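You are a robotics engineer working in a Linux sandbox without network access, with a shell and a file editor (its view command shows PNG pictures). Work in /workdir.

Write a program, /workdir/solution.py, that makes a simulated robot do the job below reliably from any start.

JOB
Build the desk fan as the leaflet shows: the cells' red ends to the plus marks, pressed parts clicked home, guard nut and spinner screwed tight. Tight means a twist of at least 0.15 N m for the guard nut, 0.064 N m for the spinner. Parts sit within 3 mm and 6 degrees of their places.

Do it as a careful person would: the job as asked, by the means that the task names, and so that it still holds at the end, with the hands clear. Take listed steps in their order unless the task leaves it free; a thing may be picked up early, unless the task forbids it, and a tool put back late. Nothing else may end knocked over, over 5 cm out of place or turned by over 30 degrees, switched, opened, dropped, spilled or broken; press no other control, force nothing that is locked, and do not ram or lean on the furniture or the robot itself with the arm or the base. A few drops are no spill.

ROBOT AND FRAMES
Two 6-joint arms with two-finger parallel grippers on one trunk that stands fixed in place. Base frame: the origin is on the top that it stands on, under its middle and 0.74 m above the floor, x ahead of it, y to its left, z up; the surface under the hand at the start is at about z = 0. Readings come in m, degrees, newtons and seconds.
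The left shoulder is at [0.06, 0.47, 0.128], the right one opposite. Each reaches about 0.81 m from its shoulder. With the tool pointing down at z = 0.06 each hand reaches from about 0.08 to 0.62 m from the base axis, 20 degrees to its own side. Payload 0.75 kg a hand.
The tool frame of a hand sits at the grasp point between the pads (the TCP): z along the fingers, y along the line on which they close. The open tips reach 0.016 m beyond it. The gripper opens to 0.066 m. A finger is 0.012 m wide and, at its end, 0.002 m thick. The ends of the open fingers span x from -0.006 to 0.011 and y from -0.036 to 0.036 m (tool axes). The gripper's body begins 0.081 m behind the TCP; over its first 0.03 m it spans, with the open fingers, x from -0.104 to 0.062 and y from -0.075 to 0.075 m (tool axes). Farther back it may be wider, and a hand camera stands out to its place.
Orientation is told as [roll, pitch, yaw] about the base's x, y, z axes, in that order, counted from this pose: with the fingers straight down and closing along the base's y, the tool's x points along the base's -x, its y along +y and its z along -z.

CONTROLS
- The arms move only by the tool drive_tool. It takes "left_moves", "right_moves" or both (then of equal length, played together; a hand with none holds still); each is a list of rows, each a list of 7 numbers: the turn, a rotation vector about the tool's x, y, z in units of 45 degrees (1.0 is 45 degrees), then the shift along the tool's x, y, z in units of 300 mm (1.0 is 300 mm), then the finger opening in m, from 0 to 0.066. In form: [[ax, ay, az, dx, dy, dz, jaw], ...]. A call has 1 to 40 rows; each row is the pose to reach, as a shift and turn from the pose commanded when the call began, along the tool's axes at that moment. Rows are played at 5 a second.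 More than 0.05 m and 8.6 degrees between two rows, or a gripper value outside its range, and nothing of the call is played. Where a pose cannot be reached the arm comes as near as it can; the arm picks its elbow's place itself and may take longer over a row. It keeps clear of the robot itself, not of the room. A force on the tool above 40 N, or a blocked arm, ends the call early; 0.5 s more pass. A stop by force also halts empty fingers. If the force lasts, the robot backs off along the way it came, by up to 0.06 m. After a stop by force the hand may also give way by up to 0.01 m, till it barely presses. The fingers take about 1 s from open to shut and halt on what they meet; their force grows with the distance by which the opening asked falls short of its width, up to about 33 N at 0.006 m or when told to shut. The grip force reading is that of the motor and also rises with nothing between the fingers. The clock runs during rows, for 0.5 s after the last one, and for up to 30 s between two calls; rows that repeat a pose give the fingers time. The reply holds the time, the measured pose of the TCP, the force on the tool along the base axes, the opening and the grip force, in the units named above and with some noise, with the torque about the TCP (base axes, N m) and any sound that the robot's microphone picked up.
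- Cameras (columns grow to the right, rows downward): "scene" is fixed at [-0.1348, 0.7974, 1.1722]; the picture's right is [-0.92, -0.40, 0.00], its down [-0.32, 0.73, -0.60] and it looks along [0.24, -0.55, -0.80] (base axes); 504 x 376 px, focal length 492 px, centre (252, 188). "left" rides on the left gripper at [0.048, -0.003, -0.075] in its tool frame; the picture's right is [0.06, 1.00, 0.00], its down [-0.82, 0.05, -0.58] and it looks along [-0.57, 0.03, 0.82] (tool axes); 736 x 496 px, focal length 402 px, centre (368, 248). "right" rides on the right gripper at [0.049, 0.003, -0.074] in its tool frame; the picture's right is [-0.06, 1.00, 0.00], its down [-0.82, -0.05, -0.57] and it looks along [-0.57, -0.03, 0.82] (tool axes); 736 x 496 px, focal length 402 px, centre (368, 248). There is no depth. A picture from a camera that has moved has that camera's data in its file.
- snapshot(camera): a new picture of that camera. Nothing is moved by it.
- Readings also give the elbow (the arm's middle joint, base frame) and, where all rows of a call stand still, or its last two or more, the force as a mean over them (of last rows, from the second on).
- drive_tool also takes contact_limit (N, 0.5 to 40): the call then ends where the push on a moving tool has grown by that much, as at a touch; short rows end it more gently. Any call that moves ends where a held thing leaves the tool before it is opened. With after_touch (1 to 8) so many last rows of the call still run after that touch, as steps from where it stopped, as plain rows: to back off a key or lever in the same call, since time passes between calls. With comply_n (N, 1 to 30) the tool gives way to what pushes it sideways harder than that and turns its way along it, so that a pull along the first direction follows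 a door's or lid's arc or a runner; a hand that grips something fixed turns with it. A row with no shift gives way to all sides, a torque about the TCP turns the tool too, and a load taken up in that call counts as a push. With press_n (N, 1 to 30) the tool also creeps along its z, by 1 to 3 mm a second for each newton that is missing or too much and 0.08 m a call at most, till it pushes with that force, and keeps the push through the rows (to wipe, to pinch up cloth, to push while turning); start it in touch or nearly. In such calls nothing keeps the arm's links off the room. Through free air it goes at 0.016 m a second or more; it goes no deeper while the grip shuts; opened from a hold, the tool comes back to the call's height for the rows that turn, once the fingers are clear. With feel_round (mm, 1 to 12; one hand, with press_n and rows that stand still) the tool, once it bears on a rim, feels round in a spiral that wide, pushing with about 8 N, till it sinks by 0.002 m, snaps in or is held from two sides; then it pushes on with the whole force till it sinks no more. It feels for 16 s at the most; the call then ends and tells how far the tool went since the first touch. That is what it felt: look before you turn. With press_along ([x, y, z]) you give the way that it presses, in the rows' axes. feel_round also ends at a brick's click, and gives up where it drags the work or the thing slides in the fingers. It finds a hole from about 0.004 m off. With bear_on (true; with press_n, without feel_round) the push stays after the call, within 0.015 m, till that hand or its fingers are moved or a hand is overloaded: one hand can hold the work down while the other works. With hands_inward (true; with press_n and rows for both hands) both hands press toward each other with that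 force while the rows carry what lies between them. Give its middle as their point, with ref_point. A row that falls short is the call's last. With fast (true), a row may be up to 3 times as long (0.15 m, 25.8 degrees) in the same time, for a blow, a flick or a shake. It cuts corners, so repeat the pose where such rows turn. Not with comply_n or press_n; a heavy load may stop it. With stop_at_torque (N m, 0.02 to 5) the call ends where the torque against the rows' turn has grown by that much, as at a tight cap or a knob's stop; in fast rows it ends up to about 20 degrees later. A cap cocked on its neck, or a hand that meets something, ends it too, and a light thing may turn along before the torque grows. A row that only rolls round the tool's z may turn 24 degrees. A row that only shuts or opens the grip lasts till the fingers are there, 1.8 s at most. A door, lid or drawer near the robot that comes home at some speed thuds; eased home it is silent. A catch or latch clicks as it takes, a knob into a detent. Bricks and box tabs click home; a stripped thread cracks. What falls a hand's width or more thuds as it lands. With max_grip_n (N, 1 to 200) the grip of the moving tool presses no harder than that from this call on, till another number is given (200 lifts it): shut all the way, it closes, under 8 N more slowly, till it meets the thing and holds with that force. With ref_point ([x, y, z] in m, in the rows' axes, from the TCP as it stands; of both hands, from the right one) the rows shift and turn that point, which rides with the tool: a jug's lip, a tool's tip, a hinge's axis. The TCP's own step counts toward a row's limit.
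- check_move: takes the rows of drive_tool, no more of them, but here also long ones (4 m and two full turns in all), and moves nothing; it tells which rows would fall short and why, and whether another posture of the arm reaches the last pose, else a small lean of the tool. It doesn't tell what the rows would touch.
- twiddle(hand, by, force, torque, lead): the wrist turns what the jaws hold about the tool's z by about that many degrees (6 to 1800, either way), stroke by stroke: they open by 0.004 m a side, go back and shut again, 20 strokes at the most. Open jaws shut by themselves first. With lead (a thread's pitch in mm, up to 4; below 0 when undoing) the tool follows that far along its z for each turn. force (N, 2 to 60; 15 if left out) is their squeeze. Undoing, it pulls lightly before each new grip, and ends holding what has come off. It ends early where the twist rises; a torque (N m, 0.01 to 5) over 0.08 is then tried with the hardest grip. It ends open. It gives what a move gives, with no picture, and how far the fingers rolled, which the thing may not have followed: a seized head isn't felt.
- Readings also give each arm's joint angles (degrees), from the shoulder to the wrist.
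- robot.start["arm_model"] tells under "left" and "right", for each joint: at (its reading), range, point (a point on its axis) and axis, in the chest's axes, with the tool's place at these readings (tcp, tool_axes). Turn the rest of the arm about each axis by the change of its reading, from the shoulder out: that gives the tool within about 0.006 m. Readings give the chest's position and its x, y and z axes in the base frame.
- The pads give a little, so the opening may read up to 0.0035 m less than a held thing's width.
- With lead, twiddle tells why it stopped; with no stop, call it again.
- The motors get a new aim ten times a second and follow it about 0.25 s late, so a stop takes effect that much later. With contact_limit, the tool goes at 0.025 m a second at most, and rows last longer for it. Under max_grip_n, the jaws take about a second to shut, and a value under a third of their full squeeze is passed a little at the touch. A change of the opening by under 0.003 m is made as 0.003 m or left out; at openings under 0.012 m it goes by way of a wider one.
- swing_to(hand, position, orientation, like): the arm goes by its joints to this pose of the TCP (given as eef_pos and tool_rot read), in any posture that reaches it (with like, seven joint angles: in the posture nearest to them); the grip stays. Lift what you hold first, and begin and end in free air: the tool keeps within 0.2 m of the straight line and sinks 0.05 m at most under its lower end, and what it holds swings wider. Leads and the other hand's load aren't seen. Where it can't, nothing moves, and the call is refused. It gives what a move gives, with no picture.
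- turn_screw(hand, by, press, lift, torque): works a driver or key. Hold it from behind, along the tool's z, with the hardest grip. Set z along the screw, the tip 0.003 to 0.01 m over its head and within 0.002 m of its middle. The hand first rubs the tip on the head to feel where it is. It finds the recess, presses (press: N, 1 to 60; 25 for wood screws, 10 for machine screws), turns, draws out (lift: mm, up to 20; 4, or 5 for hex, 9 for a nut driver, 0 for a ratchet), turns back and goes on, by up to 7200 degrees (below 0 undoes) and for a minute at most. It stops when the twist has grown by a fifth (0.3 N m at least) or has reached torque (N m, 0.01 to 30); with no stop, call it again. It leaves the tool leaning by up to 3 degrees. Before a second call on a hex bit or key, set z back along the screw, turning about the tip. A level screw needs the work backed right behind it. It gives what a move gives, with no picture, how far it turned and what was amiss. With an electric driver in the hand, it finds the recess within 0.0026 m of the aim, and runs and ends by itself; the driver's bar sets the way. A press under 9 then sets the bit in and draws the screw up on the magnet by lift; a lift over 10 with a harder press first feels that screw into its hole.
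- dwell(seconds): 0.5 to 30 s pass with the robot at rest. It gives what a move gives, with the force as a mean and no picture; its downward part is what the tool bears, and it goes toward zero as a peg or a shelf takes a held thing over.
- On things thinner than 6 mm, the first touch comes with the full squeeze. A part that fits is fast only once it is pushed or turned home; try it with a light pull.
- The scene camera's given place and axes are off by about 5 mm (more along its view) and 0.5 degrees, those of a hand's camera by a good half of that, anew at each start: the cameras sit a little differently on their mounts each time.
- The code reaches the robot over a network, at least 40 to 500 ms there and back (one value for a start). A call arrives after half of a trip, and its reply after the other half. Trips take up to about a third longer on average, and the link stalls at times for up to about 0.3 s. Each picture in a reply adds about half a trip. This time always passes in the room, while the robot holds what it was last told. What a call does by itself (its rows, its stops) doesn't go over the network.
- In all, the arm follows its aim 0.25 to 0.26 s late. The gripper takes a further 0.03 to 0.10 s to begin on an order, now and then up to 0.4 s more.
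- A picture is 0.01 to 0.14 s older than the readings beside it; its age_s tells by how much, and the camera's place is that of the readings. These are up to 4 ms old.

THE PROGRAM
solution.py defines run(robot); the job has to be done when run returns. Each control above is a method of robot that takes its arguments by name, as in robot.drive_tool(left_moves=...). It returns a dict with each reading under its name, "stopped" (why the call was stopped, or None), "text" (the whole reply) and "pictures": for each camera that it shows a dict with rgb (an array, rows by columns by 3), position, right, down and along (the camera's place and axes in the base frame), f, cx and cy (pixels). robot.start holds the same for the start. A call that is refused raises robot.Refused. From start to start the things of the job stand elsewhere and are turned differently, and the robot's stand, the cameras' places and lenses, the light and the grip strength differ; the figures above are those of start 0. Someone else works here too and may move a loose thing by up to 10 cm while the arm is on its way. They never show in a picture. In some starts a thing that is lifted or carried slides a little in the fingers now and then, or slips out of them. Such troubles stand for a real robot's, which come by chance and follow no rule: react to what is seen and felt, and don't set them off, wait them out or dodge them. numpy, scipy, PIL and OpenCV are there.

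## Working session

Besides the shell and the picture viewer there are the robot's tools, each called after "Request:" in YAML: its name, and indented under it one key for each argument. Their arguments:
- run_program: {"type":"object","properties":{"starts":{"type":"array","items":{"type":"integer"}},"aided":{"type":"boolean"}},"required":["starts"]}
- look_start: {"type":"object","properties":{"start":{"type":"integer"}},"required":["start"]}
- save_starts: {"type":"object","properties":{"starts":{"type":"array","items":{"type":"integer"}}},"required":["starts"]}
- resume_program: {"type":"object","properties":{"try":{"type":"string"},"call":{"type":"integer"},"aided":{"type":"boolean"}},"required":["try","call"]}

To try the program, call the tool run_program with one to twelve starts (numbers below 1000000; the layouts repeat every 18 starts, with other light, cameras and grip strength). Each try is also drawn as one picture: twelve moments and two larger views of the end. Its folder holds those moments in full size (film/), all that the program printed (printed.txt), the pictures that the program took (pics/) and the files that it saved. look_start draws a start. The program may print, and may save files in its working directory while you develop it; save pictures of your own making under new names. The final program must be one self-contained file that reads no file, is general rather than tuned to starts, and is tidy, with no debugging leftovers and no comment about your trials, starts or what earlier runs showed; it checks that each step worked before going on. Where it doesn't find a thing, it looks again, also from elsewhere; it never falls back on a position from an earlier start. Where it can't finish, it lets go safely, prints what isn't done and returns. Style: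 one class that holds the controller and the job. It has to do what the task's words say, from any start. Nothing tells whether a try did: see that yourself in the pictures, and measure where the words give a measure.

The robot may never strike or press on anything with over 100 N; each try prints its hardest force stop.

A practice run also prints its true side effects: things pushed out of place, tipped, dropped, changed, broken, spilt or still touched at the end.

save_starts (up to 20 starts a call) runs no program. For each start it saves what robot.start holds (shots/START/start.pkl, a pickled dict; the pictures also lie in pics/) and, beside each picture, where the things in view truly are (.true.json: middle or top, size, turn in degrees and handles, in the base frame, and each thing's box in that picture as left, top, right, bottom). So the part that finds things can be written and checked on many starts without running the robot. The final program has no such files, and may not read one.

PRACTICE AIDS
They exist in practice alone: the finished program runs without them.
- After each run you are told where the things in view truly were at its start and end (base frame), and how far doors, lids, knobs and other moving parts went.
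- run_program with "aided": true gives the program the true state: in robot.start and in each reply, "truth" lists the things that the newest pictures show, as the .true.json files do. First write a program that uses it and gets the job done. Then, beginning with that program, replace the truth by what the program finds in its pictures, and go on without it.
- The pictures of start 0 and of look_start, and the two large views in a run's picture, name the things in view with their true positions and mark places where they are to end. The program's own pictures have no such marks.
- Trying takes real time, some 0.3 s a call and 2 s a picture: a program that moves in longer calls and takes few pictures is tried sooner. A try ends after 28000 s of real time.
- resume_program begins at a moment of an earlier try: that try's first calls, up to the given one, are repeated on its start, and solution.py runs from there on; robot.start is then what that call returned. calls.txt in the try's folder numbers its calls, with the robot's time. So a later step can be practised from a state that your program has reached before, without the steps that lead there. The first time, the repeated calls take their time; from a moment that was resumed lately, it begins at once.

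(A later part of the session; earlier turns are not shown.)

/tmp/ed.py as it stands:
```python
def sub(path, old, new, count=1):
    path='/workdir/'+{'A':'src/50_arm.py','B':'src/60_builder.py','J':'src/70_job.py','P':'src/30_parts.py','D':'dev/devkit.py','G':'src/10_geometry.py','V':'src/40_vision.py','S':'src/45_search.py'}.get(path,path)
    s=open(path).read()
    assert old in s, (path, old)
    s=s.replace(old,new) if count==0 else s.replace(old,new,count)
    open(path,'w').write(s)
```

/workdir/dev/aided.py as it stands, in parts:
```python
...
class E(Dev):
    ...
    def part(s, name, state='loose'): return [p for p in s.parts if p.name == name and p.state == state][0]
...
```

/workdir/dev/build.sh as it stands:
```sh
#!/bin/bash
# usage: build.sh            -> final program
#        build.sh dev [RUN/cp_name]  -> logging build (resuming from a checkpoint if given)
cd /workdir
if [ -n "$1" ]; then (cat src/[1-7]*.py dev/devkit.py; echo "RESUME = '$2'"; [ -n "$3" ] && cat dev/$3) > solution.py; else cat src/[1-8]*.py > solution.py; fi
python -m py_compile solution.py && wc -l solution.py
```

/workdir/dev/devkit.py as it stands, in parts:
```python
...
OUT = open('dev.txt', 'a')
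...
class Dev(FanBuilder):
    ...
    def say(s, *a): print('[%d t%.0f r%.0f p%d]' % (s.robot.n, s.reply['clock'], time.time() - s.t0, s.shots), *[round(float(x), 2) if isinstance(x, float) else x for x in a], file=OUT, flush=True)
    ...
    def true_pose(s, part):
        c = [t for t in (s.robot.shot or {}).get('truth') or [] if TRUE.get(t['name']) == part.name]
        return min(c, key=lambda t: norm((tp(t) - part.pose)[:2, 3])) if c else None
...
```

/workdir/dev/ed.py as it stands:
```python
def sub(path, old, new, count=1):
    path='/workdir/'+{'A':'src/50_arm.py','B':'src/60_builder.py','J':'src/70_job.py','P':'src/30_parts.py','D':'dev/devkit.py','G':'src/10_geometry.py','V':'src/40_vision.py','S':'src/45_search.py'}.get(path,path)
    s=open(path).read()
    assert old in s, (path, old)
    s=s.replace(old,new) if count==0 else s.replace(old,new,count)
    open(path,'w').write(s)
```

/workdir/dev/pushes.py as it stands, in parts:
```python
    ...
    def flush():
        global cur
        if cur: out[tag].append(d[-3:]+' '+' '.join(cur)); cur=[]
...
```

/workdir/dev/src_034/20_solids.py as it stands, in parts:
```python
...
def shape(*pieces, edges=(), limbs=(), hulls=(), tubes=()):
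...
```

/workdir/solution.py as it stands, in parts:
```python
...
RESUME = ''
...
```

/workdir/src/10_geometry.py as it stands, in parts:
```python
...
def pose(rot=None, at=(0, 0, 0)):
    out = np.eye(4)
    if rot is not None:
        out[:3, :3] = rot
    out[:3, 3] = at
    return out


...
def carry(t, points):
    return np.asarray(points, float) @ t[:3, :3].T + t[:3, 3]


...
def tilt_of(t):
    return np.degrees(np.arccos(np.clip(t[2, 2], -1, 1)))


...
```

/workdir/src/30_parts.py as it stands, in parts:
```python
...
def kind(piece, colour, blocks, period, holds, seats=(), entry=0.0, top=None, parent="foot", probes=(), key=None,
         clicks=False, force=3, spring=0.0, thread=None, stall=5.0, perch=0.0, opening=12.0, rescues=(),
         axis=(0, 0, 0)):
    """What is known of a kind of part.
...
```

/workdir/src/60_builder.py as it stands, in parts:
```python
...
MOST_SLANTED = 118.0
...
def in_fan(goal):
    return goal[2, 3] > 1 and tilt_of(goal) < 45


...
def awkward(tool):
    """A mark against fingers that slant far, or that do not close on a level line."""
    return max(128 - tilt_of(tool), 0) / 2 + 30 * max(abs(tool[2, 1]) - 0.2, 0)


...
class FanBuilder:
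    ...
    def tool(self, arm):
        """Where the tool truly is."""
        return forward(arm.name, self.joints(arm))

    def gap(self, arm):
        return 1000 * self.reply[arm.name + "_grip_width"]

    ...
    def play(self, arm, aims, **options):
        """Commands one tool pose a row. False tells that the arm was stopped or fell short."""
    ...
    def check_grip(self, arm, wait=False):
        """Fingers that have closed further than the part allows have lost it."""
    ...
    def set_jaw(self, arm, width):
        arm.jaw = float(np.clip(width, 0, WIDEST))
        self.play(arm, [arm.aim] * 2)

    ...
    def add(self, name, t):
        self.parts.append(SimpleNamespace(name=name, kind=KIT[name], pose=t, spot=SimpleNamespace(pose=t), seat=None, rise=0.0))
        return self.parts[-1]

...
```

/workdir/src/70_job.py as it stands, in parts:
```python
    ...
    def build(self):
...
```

```bash
cd /workdir/dev; python - <<'E'
from ed import sub
sub('J','[part.pose] * (part.seat is None and not in_fan(part.pose)))','[part.pose] * (not in_fan(part.pose)))')
E
cd ../runs; awk '/FOUND cell/{f=1} f' 036_start367/dev.txt | head -40 | cut -c1-170 | sed -E 's/ r[0-9]+ / /; s/ +/ /g'; echo; awk '/^\[1028 /{f=1} f' 036_start378/dev.txt | head -32 | cut -c1-150 | sed -E 's/ r[0-9]+ / /; s/ +/ /g'
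```

```text
[171 t328 p47] FOUND cell [101. 151. 9.] tilt 0 ([0.093, 0.152, 0.009], 72)
[171 t328 p47] choose cell [263. 203.1 4. ] left lean 0 gap 38 score 13.6 q [-53. 9. 120. 0. 51. 37.]
[173 t335 p48] sight cell 0.87 0.94 240 [-1.3 -1.7 0.3]
[175 t338 p49] sight cell 0.81 0.86 247 [-0.4 0.2 0. ]
[183 t346 p50] held 0.73 201 [ 0.8 -0. -0.9 0. 0.1 0.1] gap 16.5
[185 t351 p51] fan foot 0.99/350 [ 0.6 -0. 0.1 0. ]
[187 t353 p52] held 0.71 202 [ 0. -0.1 0. -0.1 0.1 -0.1] gap 16.5
[187 t353 p52] fan foot 0.95/350 [-0. 0.1 -0. 0. ]
[191 t356 p53] held 0.69 203 [ 0. -0. 0. -0.1 0.1 -0.1] gap 16.5
[191 t356 p53] fan foot 0.96/350 [-0.1 -0. -0.1 0. ]
[208 t377 p53] push l 3 [0.4 1.2 6.1] F [ 3. -4. 8.] 9.6(1.0) t(0.5) 8.0(0.5) t(0.5) 6.5(0.3) t(1.1) 6.5(0.5) t(1.3) 6.2(0.5) t(1.3) 6.0(0.6) t(1.4)
[209 t379 p53] push l 7 [0.5 1.3 5.6] F [ 1. 0. 10.] 
[210 t380 p53] push l 11 [0.4 1.4 5.1] F [ 3. -4. 13.] 
[211 t380 p54] held 0.78 156 [-0.5 -0.2 -0.9 -0.3 -4. -0.7] gap 16.5
 SETBACK the cell does not go in
[213 t383 p54] RECOVER after the cell does not go in
[216 t389 p55] held 0.92 156 [ 0.5 0.3 0.1 -0. 0. 0.3] gap 16.5
[226 t401 p56] sight cell 0.99 0.98 202 [ 0.4 0.3 -0.1]
[226 t401 p56] choose cell [160.8 218.8 0. ] left lean 0 gap 38 score 13.8 q [-68. -1. 134. 0. 47. 21.]
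[228 t403 p57] sight cell 0.86 0.94 248 [ 0.1 -0.6 -0. ]
[230 t405 p58] sight cell 0.86 0.89 247 [-0.2 0.4 0. ]
[237 t413 p59] held 0.78 202 [-0.2 0.1 0.4 0. 0.1 0. ] gap 16.5
[239 t418 p60] fan foot 0.98/350 [ 0.5 -0.3 0. 0.1]
[241 t420 p61] held 0.74 202 [-0. -0. 0. -0.1 0. -0. ] gap 16.5
[241 t420 p61] fan foot 0.92/350 [-0.3 -0.3 -0.1 -0. ]
[246 t425 p62] held 0.72 201 [ 0.1 -0.1 0. -0.1 0.1 -0.1] gap 16.5
[246 t425 p62] fan foot 0.97/350 [-0.2 0.1 0.1 0. ]
[264 t446 p62] push l 3 [0.2 0.5 3.8] F [ 3. -6. 8.] 9.7(0.3) 6.3(0.0) t(0.9) 5.5(0.1) t(0.8) 4.7(0.2) t(0.8) 4.7(0.3) t(0.9) 4.5(0.2) t(0.9) 4.6(0.4) t(0.9)
[265 t448 p62] push l 7 [-0.1 1.1 2.5] F [ 4. -8. 11.] 
 #266 drive_tool {'heard': 'snap'}
[266 t450 p62] push l 7 [-0.1 1.1 1.2] F [ 3. -2. 10.] 
[269 t454 p62] truth foot [0.249, 0.039] 179.0 [('cell', 1, -45, 40, 0)]
[269 t454 p62] ===== cell1
[269 t454 p62] choose cell [100.9 150. 0. ] left lean 0 gap 38 score 13.8 q [-83. 7. 123. 0. 50. -22.]
[271 t460 p63] sight cell 0.84 0.92 233 [-1.3 -0.1 0.1]
[273 t462 p64] sight cell 0.85 0.90 247 [-0.3 0.3 0. ]
[282 t472 p65] held 0.87 203 [ 0. -0. 0.9 0. 0.1 0.1] gap 16.5
[286 t479 p65] DROPPED cell [158. 132. 47.]
 SETBACK the cell slipped out of the fingers
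[287 t482 p65] RECOVER after the cell slipped out of the fingers

[1028 t2208 p174] stock [] []
[1028 t2208 p174] FOUND clip [ 148. -114. 8.] tilt 85 ([0.15, -0.112, 0.007], 88)
[1028 t2208 p174] choose clip [ 142.2 -117.6 7.7] right lean 50 gap 35 score -13.6 q [ 53. 30. 104. 43. 79. 163.]
[1031 t2225 p175] sight clip 0.91 1.00 102 [-0.3 0.4 -0. ]
[1033 t2228 p176] sight clip 0.85 1.00 124 [-0.5 -0.4 -0. ]
 #1044 drive_tool {'stopped': 'stopped in row 3 (right hand): the force on the tool passed its limit at 40 N (the readings are from after the stop);
 #1047 drive_tool {'stopped': 'stopped in row 3 (right hand): the force on the tool passed its limit at 40 N (the readings are from after the stop);
 #1051 drive_tool {'stopped': 'stopped in row 3 (right hand): the force on the tool passed its limit at 40 N (the readings are from after the stop);
 SETBACK the right hand does not get to its place
[1052 t2256 p176] RECOVER after the right hand does not get to its place
[1054 t2259 p176] choose clip [ 141.8 -117.9 6.9] NONE
[1054 t2259 p176] choose clip [ 141.8 -117.9 6.9] right lean 90 gap 35 score 12.5 q [ 77. 13. 115. -2. 51. -134.]
[1057 t2276 p177] sight clip 0.96 1.00 106 [ 0.5 -0. 0. ]
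[1059 t2279 p178] sight clip 0.87 1.00 113 [ 0. 0.5 -0. ]
[1072 t2298 p179] held 0.91 53 [-0.2 0. -0.8 0. 0.1 0.3] gap 13.9
[1074 t2305 p180] held 1.00 53 [ 0. 0. 0. -0. 0.1 0. ] gap 13.9
[1083 t2319 p181] sight clip 0.89 1.00 111 [0.3 1.7 0. ]
 SETBACK the clip lies on its side
[1083 t2319 p181] RECOVER after the clip lies on its side
[1085 t2323 p181] choose clip [ 142.4 -111.6 7.6] right lean 60 gap 35 score 4.8 q [ 96. 7. 134. -57. 37. -106.]
[1087 t2331 p182] sight clip 0.97 1.00 79 [0.3 0.4 0. ]
[1089 t2334 p183] sight clip 0.96 1.00 81 [-0.6 0.3 -0. ]
[1101 t2351 p184] held 0.94 54 [ 0.6 -0. 0.3 0.1 0. -0.1] gap 13.0
[1103 t2360 p185] held 0.84 55 [-0.5 -0. 1.6 -0.1 1.9 0.2] gap 13.0
[1111 t2372 p186] sight clip 0.05 0.06 21 BAD [1.1 0.7 0. ]
[1111 t2372 p186] sight clip 0.05 0.06 21 BAD [1.1 0.7 0. ]
[1111 t2372 p186] sight clip 0.05 0.06 21 BAD [1.1 0.7 0. ]
 SETBACK the clip is not where it was
[1111 t2372 p186] RECOVER after the clip is not where it was
[1121 t2401 p190] stock ['clip'] [('clip', array([ 141., -119., 0.]))]
[1121 t2401 p190] FOUND clip [ 141. -119. 7.] tilt 0 ([0.143, -0.118, 0.007], 0)
[1121 t2401 p190] choose clip [ 141.4 -118.8 0. ] right lean 0 gap 35 score 14.0 q [ 77. 13. 115. 0. 52. -4.]
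```

```bash
cd /workdir/dev; python - <<'E'
from ed import sub
sub('J','if reach < 0 or tilt_of(tool) < MOST_SLANTED:','if reach < 0 or tilt_of(tool) < MOST_SLANTED or awkward(tool) > 9:')
E
cat > x_slip2.py <<'E'
class Slip(Dev):
    rng = None; due = None
    def approach(s, arm, seat):
        if s.rng is None: s.rng = np.random.default_rng(int(abs(s.parts[0].pose[0, 3] + s.arms[0].offsets[0]) * 1000)); s.gone = set()
        if s.tag not in s.gone:
            s.gone.add(s.tag)
            if s.rng.uniform() < ODDS.get(arm.part.name, 0.0): s.due = s.rng.uniform(0.0, 1.0)
        return super().approach(arm, seat)
    def watch_fan(s, view, doubtful=None):
        s.armed = s.due is not None
        return super().watch_fan(view, doubtful)
    def follow(s, arm, path, rest=2, free=True):
        if getattr(s, 'armed', 0) and arm.part:
            k = max(int(len(path) * s.due), 1); s.due = None; s.armed = False
            super().follow(arm, path[:k], 1, free); part, arm.part = arm.part, None
            at = s.tool(arm) @ arm.grip
            s.set_jaw(arm, s.gap(arm) + 8); s.play(arm, [arm.aim] * 3); s.set_jaw(arm, 0); arm.part = part
            s.say('DROPPED', part.name, (at - s.fan[0].pose)[:3, 3].round()); s.check_grip(arm); path = path[k:]
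        return super().follow(arm, path, rest, free)
    def search(s, distance):
        try: super().search(distance)
        finally:
            p = s.parts[-1]; t = s.true_pose(p)
            s.say('FOUND', p.name, carry(p.pose, p.kind.shape.middle).round(), 'tilt %.0f' % tilt_of(p.pose), t and (t['centre'], t['tilt']))
ODDS = dict(cell=1.0, lid=0.4, knob=0.4, yoke=0.4)
def run(robot):
    s = Slip(robot, RESUME); s.steps = s.steps[:7]
    try: s.build()
    except Exception: traceback.print_exc(file=OUT); OUT.flush(); raise
    finally: s.say('END', s.steps[:1], 'cpu', time.process_time()); pickle.dump(s.robot.log, open('log.pkl', 'wb'))
E
./build.sh dev "" x_slip2.py; cat > drops.sh <<'E'
#!/bin/bash
cd /workdir/runs; for d in $1*; do echo == $d; grep -E "DROPPED|FOUND|SETBACK|Error|=====|END" $d/dev.txt | grep -v "slipped out of the fingers$" | sed -E 's/^\[([0-9]+) t([0-9]+) r[0-9]+ (p[0-9]+)\]/\1 \3/; s/ +/ /g; s/SETBACK/!/' | awk '/=====/{h=$0;next} {if(h)print h; h=""; print}' | uniq | head -${2:-24} | cut -c1-120; done
E
chmod +x drops.sh
```

```text
2574 solution.py
```

Request:
run_program:
  starts: [379,380,381,382,385,386]
  aided: true

```text
start 379: the program ran to its end; ended at 552 s after 284 calls; force stops 1, the hardest at 40 N; side effects: none; picture: runs/037_start379/film.png
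truly, at the start (base frame, m): weighted foot middle [0.365, 0.081, 0.017], turned -87.0 degrees; back guard middle [0.415, 0.255, 0.022], turned -90.0 degrees; three-blade propeller middle [0.492, 0.447, 0.01], turned -124.0 degrees; front guard middle [0.415, -0.115, 0.021], turned -90.0 degrees; long cell middle [0.21, -0.132, 0.009], turned 143.0 degrees; long cell middle [0.268, 0.359, 0.009], turned 100.0 degrees; battery lid middle [0.208, 0.068, 0.009], turned -46.0 degrees; speed knob middle [0.172, 0.219, 0.007], turned 117.0 degrees; yoke middle [0.515, -0.281, 0.029], turned 164.0 degrees; motor pod middle [0.294, -0.214, 0.044], turned 99.0 degrees; guard nut middle [0.489, -0.388, 0.006], turned -138.0 degrees; spinner middle [0.393, -0.243, 0.008], turned -105.0 degrees; rim clip middle [0.435, -0.264, 0.007], turned -15.0 degrees; centre cap middle [0.158, -0.205, 0.005], turned -63.0 degrees; long cell rest middle [0.275, 0.205, 0.004], turned -90.0 degrees; desk fan leaflet middle [0.589, 0.07, 0.133], turned -90.0 degrees
truly, at the end (base frame, m): weighted foot middle [0.247, 0.037, 0.017], turned -180.0 degrees; back guard middle [0.415, 0.255, 0.022], turned -90.0 degrees; three-blade propeller middle [0.492, 0.447, 0.01], turned -124.0 degrees; front guard middle [0.415, -0.115, 0.021], turned -90.0 degrees; long cell middle [0.247, 0.08, 0.024], turned 178.0 degrees; long cell middle [0.218, 0.121, 0.009], turned 180.0 degrees; battery lid middle [0.263, 0.319, 0.009], turned -46.0 degrees; speed knob middle [0.172, 0.219, 0.007], turned 117.0 degrees; yoke middle [0.515, -0.281, 0.029], turned 164.0 degrees; motor pod middle [0.294, -0.214, 0.044], turned 99.0 degrees; guard nut middle [0.489, -0.388, 0.006], turned -138.0 degrees; spinner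 middle [0.393, -0.243, 0.008], turned -105.0 degrees; centre cap middle [0.158, -0.205, 0.005], turned -63.0 degrees; scent cap middle [0.365, 0.615, 0.007], turned -90.0 degrees; speed wheel middle [0.31, 0.65, 0.006], turned -90.0 degrees; long cell rest middle [0.275, 0.205, 0.004], turned -90.0 degrees
Trouble with fitting the cell: the cell slipped out of the fingers.
Trouble with fitting the second cell: the cell slipped out of the fingers.
Trouble with fitting the second cell: the cell cannot be moved.
Trouble with fitting the second cell: the cell cannot be moved.
Trouble with fitting the second cell: the cell cannot be moved.
Trouble with fitting the second cell: the cell cannot be moved.
Trouble with fitting the second cell: the cell cannot be moved.
Trouble with fitting the second cell: the cell cannot be moved.
Trouble with fitting the second cell: the cell cannot be moved.
Trouble with fitting the second cell: the cell cannot be moved.
Trouble with fitting the second cell: the cell cannot be moved.
Trouble with fitting the second cell: the cell cannot be moved.
Trouble with fitting the second cell: the cell cannot be moved.
Not done: fitting the second cell, fitting the lid, fitting the knob, fitting the yoke.

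start 380: the program ran to its end; ended at 618 s after 393 calls; force stops 0; side effects: none; picture: runs/037_start380/film.png
truly, at the start (base frame, m): weighted foot middle [0.243, 0.025, 0.017], turned 66.0 degrees; back guard middle [0.415, 0.205, 0.022], turned -90.0 degrees; three-blade propeller middle [0.542, 0.433, 0.01], turned 104.0 degrees; front guard middle [0.399, -0.169, 0.021], turned -87.0 degrees; long cell middle [0.21, 0.385, 0.009], turned 10.0 degrees; long cell middle [0.341, 0.364, 0.009], turned 178.0 degrees; battery lid middle [0.125, 0.17, 0.009], turned 4.0 degrees; speed knob middle [0.444, 0.352, 0.007], turned -139.0 degrees; yoke middle [0.426, 0.071, 0.029], turned 157.0 degrees; motor pod middle [0.338, -0.326, 0.044], turned 0.0 degrees; guard nut middle [0.392, -0.402, 0.006], turned 171.0 degrees; spinner middle [0.529, -0.3, 0.008], turned 127.0 degrees; centre cap middle [0.524, -0.403, 0.005], turned 89.0 degrees; yoke rest middle [0.275, -0.115, 0.006], turned -90.0 degrees; long cell rest middle [0.275, 0.155, 0.004], turned -90.0 degrees; desk fan leaflet middle [0.589, 0.02, 0.133], turned -90.0 degrees
truly, at the end (base frame, m): weighted foot middle [0.241, 0.039, 0.017], turned -180.0 degrees; back guard middle [0.415, 0.205, 0.022], turned -90.0 degrees; three-blade propeller middle [0.542, 0.433, 0.01], turned 104.0 degrees; front guard middle [0.399, -0.169, 0.021], turned -87.0 degrees; battery lid middle [0.241, 0.069, 0.024], turned 0.0 degrees; speed knob middle [0.193, -0.015, 0.029], turned 162.0 degrees; yoke middle [0.241, 0.006, 0.05], turned -180.0 degrees; motor pod middle [0.338, -0.326, 0.044], turned 0.0 degrees; guard nut middle [0.392, -0.402, 0.006], turned 171.0 degrees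; spinner middle [0.529, -0.3, 0.008], turned 127.0 degrees; rim clip middle [0.269, -0.21, 0.007], turned -166.0 degrees; centre cap middle [0.524, -0.403, 0.005], turned 89.0 degrees; scent pad middle [0.31, 0.53, 0.005], turned -90.0 degrees; scent cap middle [0.365, 0.565, 0.007], turned -90.0 degrees; speed wheel middle [0.31, 0.6, 0.006], turned -90.0 degrees; back grille middle [0.445, 0.58, 0.015], turned -90.0 degrees
Trouble with fitting the cell: the cell slipped out of the fingers.
Trouble with fitting the second cell: the cell slipped out of the fingers.
The fan is built.

start 381: the program ran to its end; ended at 509 s after 257 calls; force stops 0; side effects: none; picture: runs/037_start381/film.png
truly, at the start (base frame, m): weighted foot middle [0.242, 0.069, 0.017], turned 125.0 degrees; back guard middle [0.412, 0.263, 0.022], turned -89.0 degrees; three-blade propeller middle [0.436, 0.449, 0.01], turned 33.0 degrees; front guard middle [0.402, -0.126, 0.021], turned -90.0 degrees; long cell middle [0.065, 0.123, 0.009], turned 89.0 degrees; long cell middle [0.175, 0.224, 0.009], turned -67.0 degrees; battery lid middle [0.078, 0.275, 0.009], turned -35.0 degrees; yoke middle [0.229, -0.326, 0.029], turned -77.0 degrees; motor pod middle [0.44, 0.107, 0.044], turned -73.0 degrees; guard nut middle [0.069, -0.15, 0.006], turned -21.0 degrees; spinner middle [0.169, -0.052, 0.008], turned 101.0 degrees; rim clip middle [0.399, -0.268, 0.007], turned -111.0 degrees; centre cap middle [0.259, -0.171, 0.005], turned 85.0 degrees; yoke rest middle [0.275, -0.065, 0.006], turned -90.0 degrees; long cell rest middle [0.284, 0.211, 0.004], turned -85.0 degrees; desk fan leaflet middle [0.589, 0.07, 0.133], turned -90.0 degrees
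truly, at the end (base frame, m): weighted foot middle [0.235, 0.04, 0.017], turned -180.0 degrees; back guard middle [0.412, 0.263, 0.022], turned -89.0 degrees; three-blade propeller middle [0.436, 0.449, 0.01], turned 33.0 degrees; front guard middle [0.402, -0.126, 0.021], turned -90.0 degrees; long cell middle [0.21, 0.118, 0.009], turned -180.0 degrees; long cell middle [0.234, 0.083, 0.019], turned -180.0 degrees; battery lid middle [0.078, 0.275, 0.009], turned -35.0 degrees; yoke middle [0.229, -0.326, 0.029], turned -77.0 degrees; motor pod middle [0.44, 0.107, 0.044], turned -73.0 degrees; guard nut middle [0.069, -0.15, 0.006], turned -21.0 degrees; spinner middle [0.136, -0.1, 0.008], turned 101.0 degrees; rim clip middle [0.399, -0.268, 0.007], turned -111.0 degrees; centre cap middle [0.259, -0.171, 0.005], turned 85.0 degrees; scent pad middle [0.31, 0.58, 0.005], turned -90.0 degrees; scent cap middle [0.365, 0.615, 0.007], turned -90.0 degrees; speed wheel middle [0.31, 0.65, 0.006], turned -90.0 degrees
Trouble with fitting the cell: the cell slipped out of the fingers at its place.
Trouble with fitting the cell: the cell is not in its place.
Trouble with fitting the second cell: the cell slipped out of the fingers.
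Trouble with fitting the second cell: the cell cannot be moved.
Trouble with fitting the second cell: the cell cannot be moved.
Trouble with fitting the second cell: the cell cannot be moved.
Trouble with fitting the second cell: the cell cannot be moved.
Trouble with fitting the second cell: the cell cannot be moved.
Trouble with fitting the second cell: the cell cannot be moved.
Trouble with fitting the second cell: the cell cannot be moved.
Trouble with fitting the second cell: the cell cannot be moved.
Trouble with fitting the second cell: the cell cannot be moved.
Trouble with fitting the second cell: the cell cannot be moved.
Trouble with fitting the second cell: the cell cannot be moved.
Not done: fitting the second cell, fitting the lid, fitting the knob, fitting the yoke.

start 382: the program ran to its end; ended at 626 s after 324 calls; force stops 0; side effects: none; picture: runs/037_start382/film.png
truly, at the start (base frame, m): weighted foot middle [0.329, 0.073, 0.017], turned 83.0 degrees; back guard middle [0.415, 0.255, 0.022], turned -90.0 degrees; three-blade propeller middle [0.315, 0.471, 0.01], turned -84.0 degrees; front guard middle [0.382, -0.102, 0.021], turned -86.0 degrees; long cell middle [0.104, 0.201, 0.009], turned 167.0 degrees; long cell middle [0.2, 0.138, 0.009], turned -23.0 degrees; battery lid middle [0.106, 0.285, 0.009], turned -97.0 degrees; speed knob middle [0.442, 0.139, 0.007], turned 112.0 degrees; yoke middle [0.389, -0.25, 0.029], turned -173.0 degrees; motor pod middle [0.298, -0.269, 0.044], turned -111.0 degrees; guard nut middle [0.216, -0.155, 0.006], turned -6.0 degrees; spinner middle [0.384, -0.319, 0.008], turned -83.0 degrees; rim clip middle [0.331, -0.339, 0.007], turned -152.0 degrees; rim clip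 middle [0.485, -0.206, 0.007], turned -155.0 degrees; centre cap middle [0.547, -0.205, 0.005], turned -38.0 degrees; long cell rest middle [0.275, 0.205, 0.004], turned -90.0 degrees
truly, at the end (base frame, m): weighted foot middle [0.242, 0.036, 0.017], turned 180.0 degrees; back guard middle [0.415, 0.255, 0.022], turned -90.0 degrees; three-blade propeller middle [0.315, 0.471, 0.01], turned -84.0 degrees; front guard middle [0.382, -0.102, 0.021], turned -86.0 degrees; long cell middle [0.242, 0.053, 0.019], turned 180.0 degrees; long cell middle [0.242, 0.079, 0.019], turned 180.0 degrees; battery lid middle [0.217, 0.135, 0.009], turned 1.0 degrees; speed knob middle [0.442, 0.139, 0.007], turned 112.0 degrees; yoke middle [0.389, -0.25, 0.029], turned -173.0 degrees; motor pod middle [0.298, -0.269, 0.044], turned -111.0 degrees; guard nut middle [0.216, -0.155, 0.006], turned -6.0 degrees; spinner middle [0.384, -0.319, 0.008], turned -83.0 degrees; rim clip middle [0.331, -0.339, 0.007], turned -152.0 degrees; rim clip middle [0.485, -0.206, 0.007], turned -155.0 degrees; centre cap middle [0.547, -0.205, 0.005], turned -38.0 degrees; long cell rest middle [0.275, 0.205, 0.004], turned -90.0 degrees
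Trouble with fitting the cell: the cell slipped out of the fingers.
Trouble with fitting the second cell: the cell slipped out of the fingers.
Trouble with fitting the lid: the lid slipped out of the fingers.
Trouble with fitting the lid: the lid cannot be moved.
Trouble with fitting the lid: the lid cannot be moved.
Trouble with fitting the lid: the lid cannot be moved.
Trouble with fitting the lid: the lid cannot be moved.
Trouble with fitting the lid: the lid cannot be moved.
Trouble with fitting the lid: the lid cannot be moved.
Trouble with fitting the lid: the lid cannot be moved.
Trouble with fitting the lid: the lid cannot be moved.
Trouble with fitting the lid: the lid cannot be moved.
Trouble with fitting the lid: the lid cannot be moved.
Trouble with fitting the lid: the lid cannot be moved.
Not done: fitting the lid, fitting the knob, fitting the yoke.

start 385: the program ran to its end; ended at 934 s after 529 calls; force stops 2, the hardest at 43 N; side effects: none; picture: runs/037_start385/film.png
truly, at the start (base frame, m): weighted foot middle [0.338, 0.08, 0.017], turned 80.0 degrees; back guard middle [0.415, 0.255, 0.022], turned -90.0 degrees; three-blade propeller middle [0.345, 0.481, 0.01], turned 77.0 degrees; front guard middle [0.398, -0.116, 0.021], turned -98.0 degrees; long cell middle [0.255, 0.205, 0.013], turned -90.0 degrees; long cell middle [0.147, 0.071, 0.009], turned -97.0 degrees; battery lid middle [0.242, 0.289, 0.009], turned -171.0 degrees; speed knob middle [0.216, 0.12, 0.007], turned -179.0 degrees; yoke middle [0.287, -0.285, 0.029], turned 104.0 degrees; motor pod middle [0.203, -0.303, 0.044], turned -82.0 degrees; guard nut middle [0.359, -0.307, 0.006], turned 106.0 degrees; spinner middle [0.556,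 -0.281, 0.008], turned 78.0 degrees; rim clip middle [0.239, -0.429, 0.007], turned 38.0 degrees; rim clip middle [0.336, -0.248, 0.007], turned 42.0 degrees; centre cap middle [0.211, 0.013, 0.005], turned -84.0 degrees; yoke rest middle [0.275, -0.065, 0.006], turned -90.0 degrees
truly, at the end (base frame, m): weighted foot middle [0.114, 0.118, 0.017], turned 180.0 degrees; back guard middle [0.415, 0.255, 0.022], turned -90.0 degrees; three-blade propeller middle [0.345, 0.481, 0.01], turned 77.0 degrees; front guard middle [0.398, -0.116, 0.021], turned -98.0 degrees; long cell middle [0.114, 0.134, 0.02], turned 180.0 degrees; long cell middle [0.114, 0.161, 0.026], turned -178.0 degrees; battery lid middle [0.242, 0.289, 0.009], turned -171.0 degrees; speed knob middle [0.196, 0.168, 0.007], turned -179.0 degrees; yoke middle [0.287, -0.285, 0.029], turned 104.0 degrees; motor pod middle [0.203, -0.303, 0.044], turned -82.0 degrees; guard nut middle [0.359, -0.307, 0.006], turned 106.0 degrees; spinner middle [0.556, -0.281, 0.008], turned 78.0 degrees; rim clip middle [0.239, -0.429, 0.007], turned 38.0 degrees; rim clip middle [0.336, -0.248, 0.007], turned 42.0 degrees; centre cap middle [0.129, -0.078, 0.005], turned -84.0 degrees; scent cap middle [0.365, 0.615, 0.007], turned -90.0 degrees
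Trouble with placing the foot: the knob is not where it was.
Trouble with fitting the cell: the cell slipped out of the fingers at its place.
Trouble with fitting the cell: the cell is not in its place.
Trouble with fitting the second cell: the cell slipped out of the fingers.
Trouble with fitting the second cell: the cell is not where it was.
Trouble with fitting the second cell: the cell is not where it was.
Trouble with fitting the second cell: the left hand does not get to its place.
Trouble with fitting the second cell: the left hand does not get to its place.
Trouble with fitting the second cell: the left hand does not get to its place.
Trouble with fitting the second cell: the left hand does not get to its place.
Trouble with fitting the second cell: the left hand does not get to its place.
Trouble with fitting the second cell: the left hand does not get to its place.
Trouble with fitting the second cell: the left hand does not get to its place.
Trouble with fitting the second cell: the left hand does not get to its place.
Trouble with fitting the second cell: the left hand does not get to its place.
Not done: fitting the second cell, fitting the lid, fitting the knob, fitting the yoke.

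start 386: the program ran to its end; ended at 437 s after 244 calls; force stops 0; side effects: none; picture: runs/037_start386/film.png
truly, at the start (base frame, m): weighted foot middle [0.373, 0.076, 0.017], turned -4.0 degrees; back guard middle [0.415, 0.255, 0.022], turned -90.0 degrees; three-blade propeller middle [0.373, 0.47, 0.01], turned -154.0 degrees; front guard middle [0.397, -0.116, 0.021], turned 93.0 degrees; long cell middle [0.239, -0.007, 0.009], turned -171.0 degrees; long cell middle [0.096, 0.349, 0.009], turned 115.0 degrees; battery lid middle [0.219, 0.306, 0.009], turned -38.0 degrees; speed knob middle [0.254, 0.404, 0.007], turned -64.0 degrees; yoke middle [0.097, -0.217, 0.029], turned -6.0 degrees; motor pod middle [0.499, -0.337, 0.044], turned -109.0 degrees; guard nut middle [0.17, -0.169, 0.006], turned 176.0 degrees; spinner middle [0.428, -0.243, 0.008], turned -82.0 degrees; rim clip middle [0.342, -0.38, 0.007], turned -129.0 degrees; rim clip middle [0.359, -0.238, 0.007], turned 120.0 degrees; centre cap middle [0.104, 0.011, 0.005], turned 165.0 degrees; long cell rest middle [0.275, 0.205, 0.004], turned -90.0 degrees
truly, at the end (base frame, m): weighted foot middle [0.252, 0.034, 0.017], turned 180.0 degrees; back guard middle [0.415, 0.255, 0.022], turned -90.0 degrees; three-blade propeller middle [0.373, 0.47, 0.01], turned -154.0 degrees; front guard middle [0.397, -0.116, 0.021], turned 93.0 degrees; long cell middle [0.252, 0.078, 0.02], turned 180.0 degrees; long cell middle [0.231, 0.113, 0.009], turned 180.0 degrees; battery lid middle [0.219, 0.306, 0.009], turned -38.0 degrees; speed knob middle [0.254, 0.404, 0.007], turned -64.0 degrees; yoke middle [0.097, -0.217, 0.029], turned -6.0 degrees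; motor pod middle [0.499, -0.337, 0.044], turned -109.0 degrees; guard nut middle [0.17, -0.169, 0.006], turned 176.0 degrees; spinner middle [0.428, -0.243, 0.008], turned -82.0 degrees; rim clip middle [0.342, -0.38, 0.007], turned -129.0 degrees; rim clip middle [0.359, -0.238, 0.007], turned 120.0 degrees; centre cap middle [0.104, 0.011, 0.005], turned 165.0 degrees; scent pad middle [0.31, 0.58, 0.005], turned -90.0 degrees
Trouble with fitting the cell: the cell slipped out of the fingers.
Trouble with fitting the second cell: the cell slipped out of the fingers.
Trouble with fitting the second cell: the cell cannot be moved.
Trouble with fitting the second cell: the cell cannot be moved.
Trouble with fitting the second cell: the cell cannot be moved.
Trouble with fitting the second cell: the cell cannot be moved.
Trouble with fitting the second cell: the cell cannot be moved.
Trouble with fitting the second cell: the cell cannot be moved.
Trouble with fitting the second cell: the cell cannot be moved.
Trouble with fitting the second cell: the cell cannot be moved.
Trouble with fitting the second cell: the cell cannot be moved.
Trouble with fitting the second cell: the cell cannot be moved.
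Trouble with fitting the second cell: the cell cannot be moved.
Not done: fitting the second cell, fitting the lid, fitting the knob, fitting the yoke.
```

```bash
cd /workdir/runs; awk '/DROPPED/{f=1} f' 037_start379/dev.txt | head -48 | cut -c1-190 | sed -E 's/ t[0-9]+ r[0-9]+ / /; s/ +/ /g'; echo; awk '/===== cell1/{f=1} f' 037_start385/dev.txt | grep -v "  held\|  fan" | head -30 | cut -c1-170 | sed -E 's/ t[0-9]+ r[0-9]+ / /; s/ +/ /g'
```

```text
[122 p34] DROPPED cell [ 6. 32. 62.]
 SETBACK the cell slipped out of the fingers
[122 p34] RECOVER after the cell slipped out of the fingers
[133 p38] stock [] []
[133 p38] FOUND cell [251. 65. 28.] tilt 2 ([0.254, 0.065, 0.029], 23)
[133 p38] choose cell [250.5 65.2 18.9] left lean 0 gap 38 score 11.5 q [-66. 25. 92. 2. 63. -65.]
[135 p39] sight cell 0.99 0.99 200 [-0.2 -0.7 -1.2]
[137 p40] sight cell 0.87 0.96 234 [-0.4 -0.3 0.1]
[146 p41] held 0.83 201 [ 0.3 0.1 -0.2 -0. 0.1 0.2] gap 16.5
[148 p42] held 0.78 202 [ 0. 0. -0. -0. 0.1 0. ] gap 16.5
[155 p43] sight cell 0.87 0.93 227 [2.3 0.2 0.3]
[155 p43] choose cell [377. 101.1 0. ] left lean 0 gap 38 score 13.5 q [-49. 33. 81. 0. 66. -48.]
[157 p44] sight cell 0.90 0.94 248 [-0.3 -0.1 -0. ]
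[159 p45] sight cell 0.90 0.94 246 [ 0.3 0.1 -0.1]
[169 p46] held 0.86 202 [ 0.5 -0. 1.6 -0. 0.2 0. ] gap 15.9
[171 p47] fan foot 0.99/334 [-1.5 -1.2 1.4 -0.2]
[173 p48] held 0.87 201 [-0. 0. 0.1 0. 0.1 0. ] gap 15.9
[173 p48] fan foot 0.93/337 [ 0.5 -0.1 -1.2 -0.1]
[178 p49] held 0.87 201 [ 0. 0.1 0.1 -0. 0.1 0. ] gap 15.9
[178 p49] fan foot 0.96/350 [0.2 0.1 0.1 0.1]
[193 p49] push l 3 [-0.2 -0. 5.4] F [ 1. -2. 6.] 9.0(0.7) 7.3(1.5) t(1.5) 6.4(0.3) 6.1(0.5) t(0.7) 5.9(0.8) t(1.1) 5.5(0.2) t(0.9)
[194 p49] push l 7 [-0.2 0.1 5. ] F [ 2. -6. 11.] 
[195 p49] push l 11 [0.1 0.4 4.4] F [ 4. -11. 17.] 
[196 p50] held 0.84 212 [-0.2 0. 2.3 -0.1 8.4 0.1] gap 15.6
[200 p51] fan foot 0.93/350 cell 0.84/248 [-0.2 -0.1 0.2 0. ] miss cell [-0.4 -0.5 -2.7 0. -5.5 0.6] rise 2.0
[200 p51] press cell 1
[202 p52] fan foot 0.99/350 cell 0.56/181 [ 0.1 -0.4 -0.2 0.1]
[207 p52] push l 4.0 [0.4 0.8 5. ] F [3. 0. 7.] 
[208 p52] push l 8.5 [0.5 0.9 4.6] F [ 6. -9. 17.] 
[209 p52] push l 13.0 [0.6 1.1 4.5] F [ 3. -4. 19.] 
[210 p52] push l 17.5 [0.4 1.2 4.3] F [ 8. -12. 27.] 
[211 p52] push l 22.0 [0.4 1.3 4.2] F [ 8. -13. 32.] 
[212 p52] push l 26.5 [0.3 1.6 4. ] F [ 9. -13. 35.] 
 #213 drive_tool {'stopped': 'stopped in row 3 (left hand): the force on the tool passed its limit at 40 N (the readings are from after the stop); the commanded pose is now the measured on
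[214 p52] push l 31.0 [0.5 1.9 5. ] F [-0. 3. -1.] 
[216 p52] pressed 1
[217 p53] fan foot 0.98/350 cell 0.99/173 [ 0.4 0.4 0.1 -0.2] miss cell [ 0.3 0.2 1. 0.1 -2.7 0.7] rise 0.0
[217 p53] truth foot [0.247, 0.037] -180.0 [('cell', 0, -43, 24, -2)]
[217 p53] ===== cell1
[221 p53] choose cell [265.6 359.8 0. ] left lean 0 gap 38 score 13.5 q [-29. -7. 142. 0. 46. 51.]
[223 p54] sight cell 0.99 0.99 174 [1.1 0.1 0.2]
[225 p55] sight cell 0.91 0.93 246 [-0. -0.2 -0.1]
[234 p56] held 0.87 201 [-0.2 0. 0.2 0. -0. -0.2] gap 16.5
[236 p57] fan foot 0.93/330 cell 0.35/155 [-0.9 0.1 0.5 0. ]
[240 p57] DROPPED cell [-29. 85. 72.]
 SETBACK the cell slipped out of the fingers
[240 p57] RECOVER after the cell slipped out of the fingers
[250 p61] stock ['cell'] [('cell', array([214., 121., 0.]))]

[215 p59] ===== cell1
[215 p59] choose cell [263. 202.4 4. ] left lean 0 gap 38 score 13.6 q [-53. 9. 120. 0. 51. 37.]
[217 p60] sight cell 0.91 0.97 235 [-1.3 -1.2 0.2]
[219 p61] sight cell 0.88 0.98 246 [0.6 0.1 0.1]
[235 p63] DROPPED cell [ 2. 25. 78.]
 SETBACK the cell slipped out of the fingers
[235 p63] RECOVER after the cell slipped out of the fingers
[245 p67] stock [] []
[245 p67] FOUND cell [259. 82. 22.] tilt 1 ([0.252, 0.082, 0.021], 88)
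[245 p67] choose cell [258.8 81.5 13.4] left lean 0 gap 38 score 13.3 q [-63. 23. 95. 1. 61. -63.]
[247 p68] sight cell 0.77 1.00 52 [-0.4 0.6 0.3]
[249 p69] sight cell 0.75 1.00 28 [-0.3 -0.1 -0.1]
[260 p69] sink 11 [ 0.7 -0.1 0.5]
 #265 drive_tool {'heard': 'pop'}
 SETBACK the left hand does not get to its place
 #283 drive_tool {'stopped': 'stopped in row 3 (left hand): the force on the tool passed its limit at 40 N (the readings are from after the stop); the commanded pose is
 #287 drive_tool {'heard': 'snap'}
[289 p72] sight cell 0.38 0.47 248 BAD [-8.4 -9.7 2.9]
[289 p72] sight cell 0.38 0.47 248 BAD [-8.4 -9.7 2.9]
[289 p72] sight cell 0.42 0.46 246 BAD [-4. -8.2 3.5]
 SETBACK the cell is not where it was
[289 p72] RECOVER after the cell is not where it was
[299 p76] stock ['cell'] []
[307 p80] stock ['cell'] []
[319 p86] stock ['cell'] [('cell', array([118., 123., 4.]))]
[319 p86] FOUND cell [118. 123. 13.] tilt 0 ([0.11, 0.126, 0.025], 61)
[319 p86] choose cell [117.9 122.8 4. ] left lean 0 gap 38 score 13.2 q [-80. 11. 117. 0. 52. -79.]
[321 p87] sight cell 0.39 0.42 248 BAD [-7.9 -3.8 4. ]
[321 p87] sight cell 0.39 0.42 248 BAD [-7.9 -3.8 4. ]
[321 p87] sight cell 0.39 0.47 247 BAD [-7. -3.6 3.9]
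```

```bash
cd /workdir/dev; cat > t93.py <<'E'
import glob,re,collections
C=collections.Counter()
for f in sorted(glob.glob('/workdir/runs/03[2-9]_start*/dev.txt')+glob.glob('/workdir/runs/04*_start*/dev.txt')):
    txt=open(f).read(); run=f.split('/')[3].replace('_start',':')
    for m in re.finditer(r'===== (cell\d)\n(.*?)(?=\n\S+ \S+ \S+ \S+ (?:=====|END))',txt,re.S):
        ev=[]
        for l in m.group(2).split('\n'):
            p=re.search(r'push . ([\d.]+) \[\s*(\S+)\s+(\S+)\s+([-\d.]+)',l)
            if p: ev.append('%d:%s'%(float(p.group(1)),p.group(4)))
            elif "'snap" in l or 'pop' in l: ev.append('SNAP' if 'snap' in l else 'POP')
            elif 'press cell' in l: ev.append('PRESS')
            elif 'does not go' in l: ev.append('OUT')
            elif 'askew' in l: ev.append('ASKEW')
            elif 'held' in l and ev and ':' in ev[-1]: x=re.search(r'\[([^\[]*)\] gap',l).group(1).split(); ev.append('(z%s t%s)'%(x[2],x[4]))
        k='press' if 'PRESS' in ev else 'out' if 'OUT' in ev else 'ok'; C[k]+=1
        if k!='ok': print(run,m.group(1),' '.join(ev)[:230])
print(C)
E
python t93.py; cd ../runs; grep -H -B1 -E "pressed [1-9]|pinched [1-9]" 03[0-9]*/dev.txt | grep -E "pressed|pinched" | cut -c1-100
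```

```text
032:297 cell0 3:4.3 7:3.1 11:1.6 (z1.2 t1.4) PRESS 4:2.1 SNAP 8:-1.1
032:311 cell1 3:5.3 7:5.1 11:4.4 (z-1.8 t-3.9) ASKEW ASKEW PRESS 4:6.5 8:6.3 13:6.2 17:6.2 22:5.9 26:6.1 31:6.9 ASKEW ASKEW 3:3. 7:1.1 SNAP 7:-0.4
033:331 cell1 3:5.4 7:4.6 11:3.9 (z-2.8 t-3.6) OUT OUT 3:2.9 3:2.5 SNAP 7:-0.2
034:353 cell1 3:3.5 7:3.4 11:3.3 15:2.8 (z-2.6 t-4.3) OUT OUT 3:3.8 3:1.7 SNAP 3:-0.6
034:358 cell1 3:2.5 7:2. 11:0.9 11:0.9 15:0.4 (z-3.1 t8.3) PRESS 4:6.5 8:6.3 13:6.1 17:5.9 22:5.9 26:5.8 31:6.4 ASKEW ASKEW 3:3. 3:2.7 SNAP 7:0.1
036:367 cell0 3:6.1 7:5.6 11:5.1 (z-0.9 t-4.) OUT OUT 3:3.8 7:2.5 SNAP 7:1.2
036:383 cell1 3:1.9 7:1.4 11:0.7 15:-0.5 15:-0.5 (z-3.4 t7.8) PRESS 4:6.8 8:6.7 13:6.6 17:6.5 22:6.4 26:6.3 SNAP 31:-1.7
037:379 cell0 3:5.4 7:5. 11:4.4 (z2.3 t8.4) PRESS 4:5. 8:4.6 13:4.5 17:4.3 22:4.2 26:4. 31:5.
Counter({'ok': 69, 'press': 5, 'out': 3})
032_start311/dev.txt:[261 t408 r582 p52] pressed 1
034_start350/dev.txt:[1063 t1779 r1786 p166] pressed 1
034_start350/dev.txt:[1080 t1813 r1812 p168] pinched 1
034_start350/dev.txt:[1097 t1851 r1840 p170] pinched 1
034_start358/dev.txt:[263 t505 r531 p57] pressed 1
034_start358/dev.txt:[1067 t1990 r1796 p162] pinched 1
034_start358/dev.txt:[1088 t2037 r1821 p166] pinched 1
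034_start358/dev.txt:[1126 t2107 r1868 p169] pinched 1
034_start358/dev.txt:[1146 t2153 r1893 p173] pinched 1
034_start358/dev.txt:[1182 t2219 r1940 p176] pinched 1
034_start358/dev.txt:[1198 t2259 r1966 p180] pinched 1
034_start358/dev.txt:[1215 t2300 r1998 p184] pinched 1
037_start379/dev.txt:[216 t427 r352 p52] pressed 1
```

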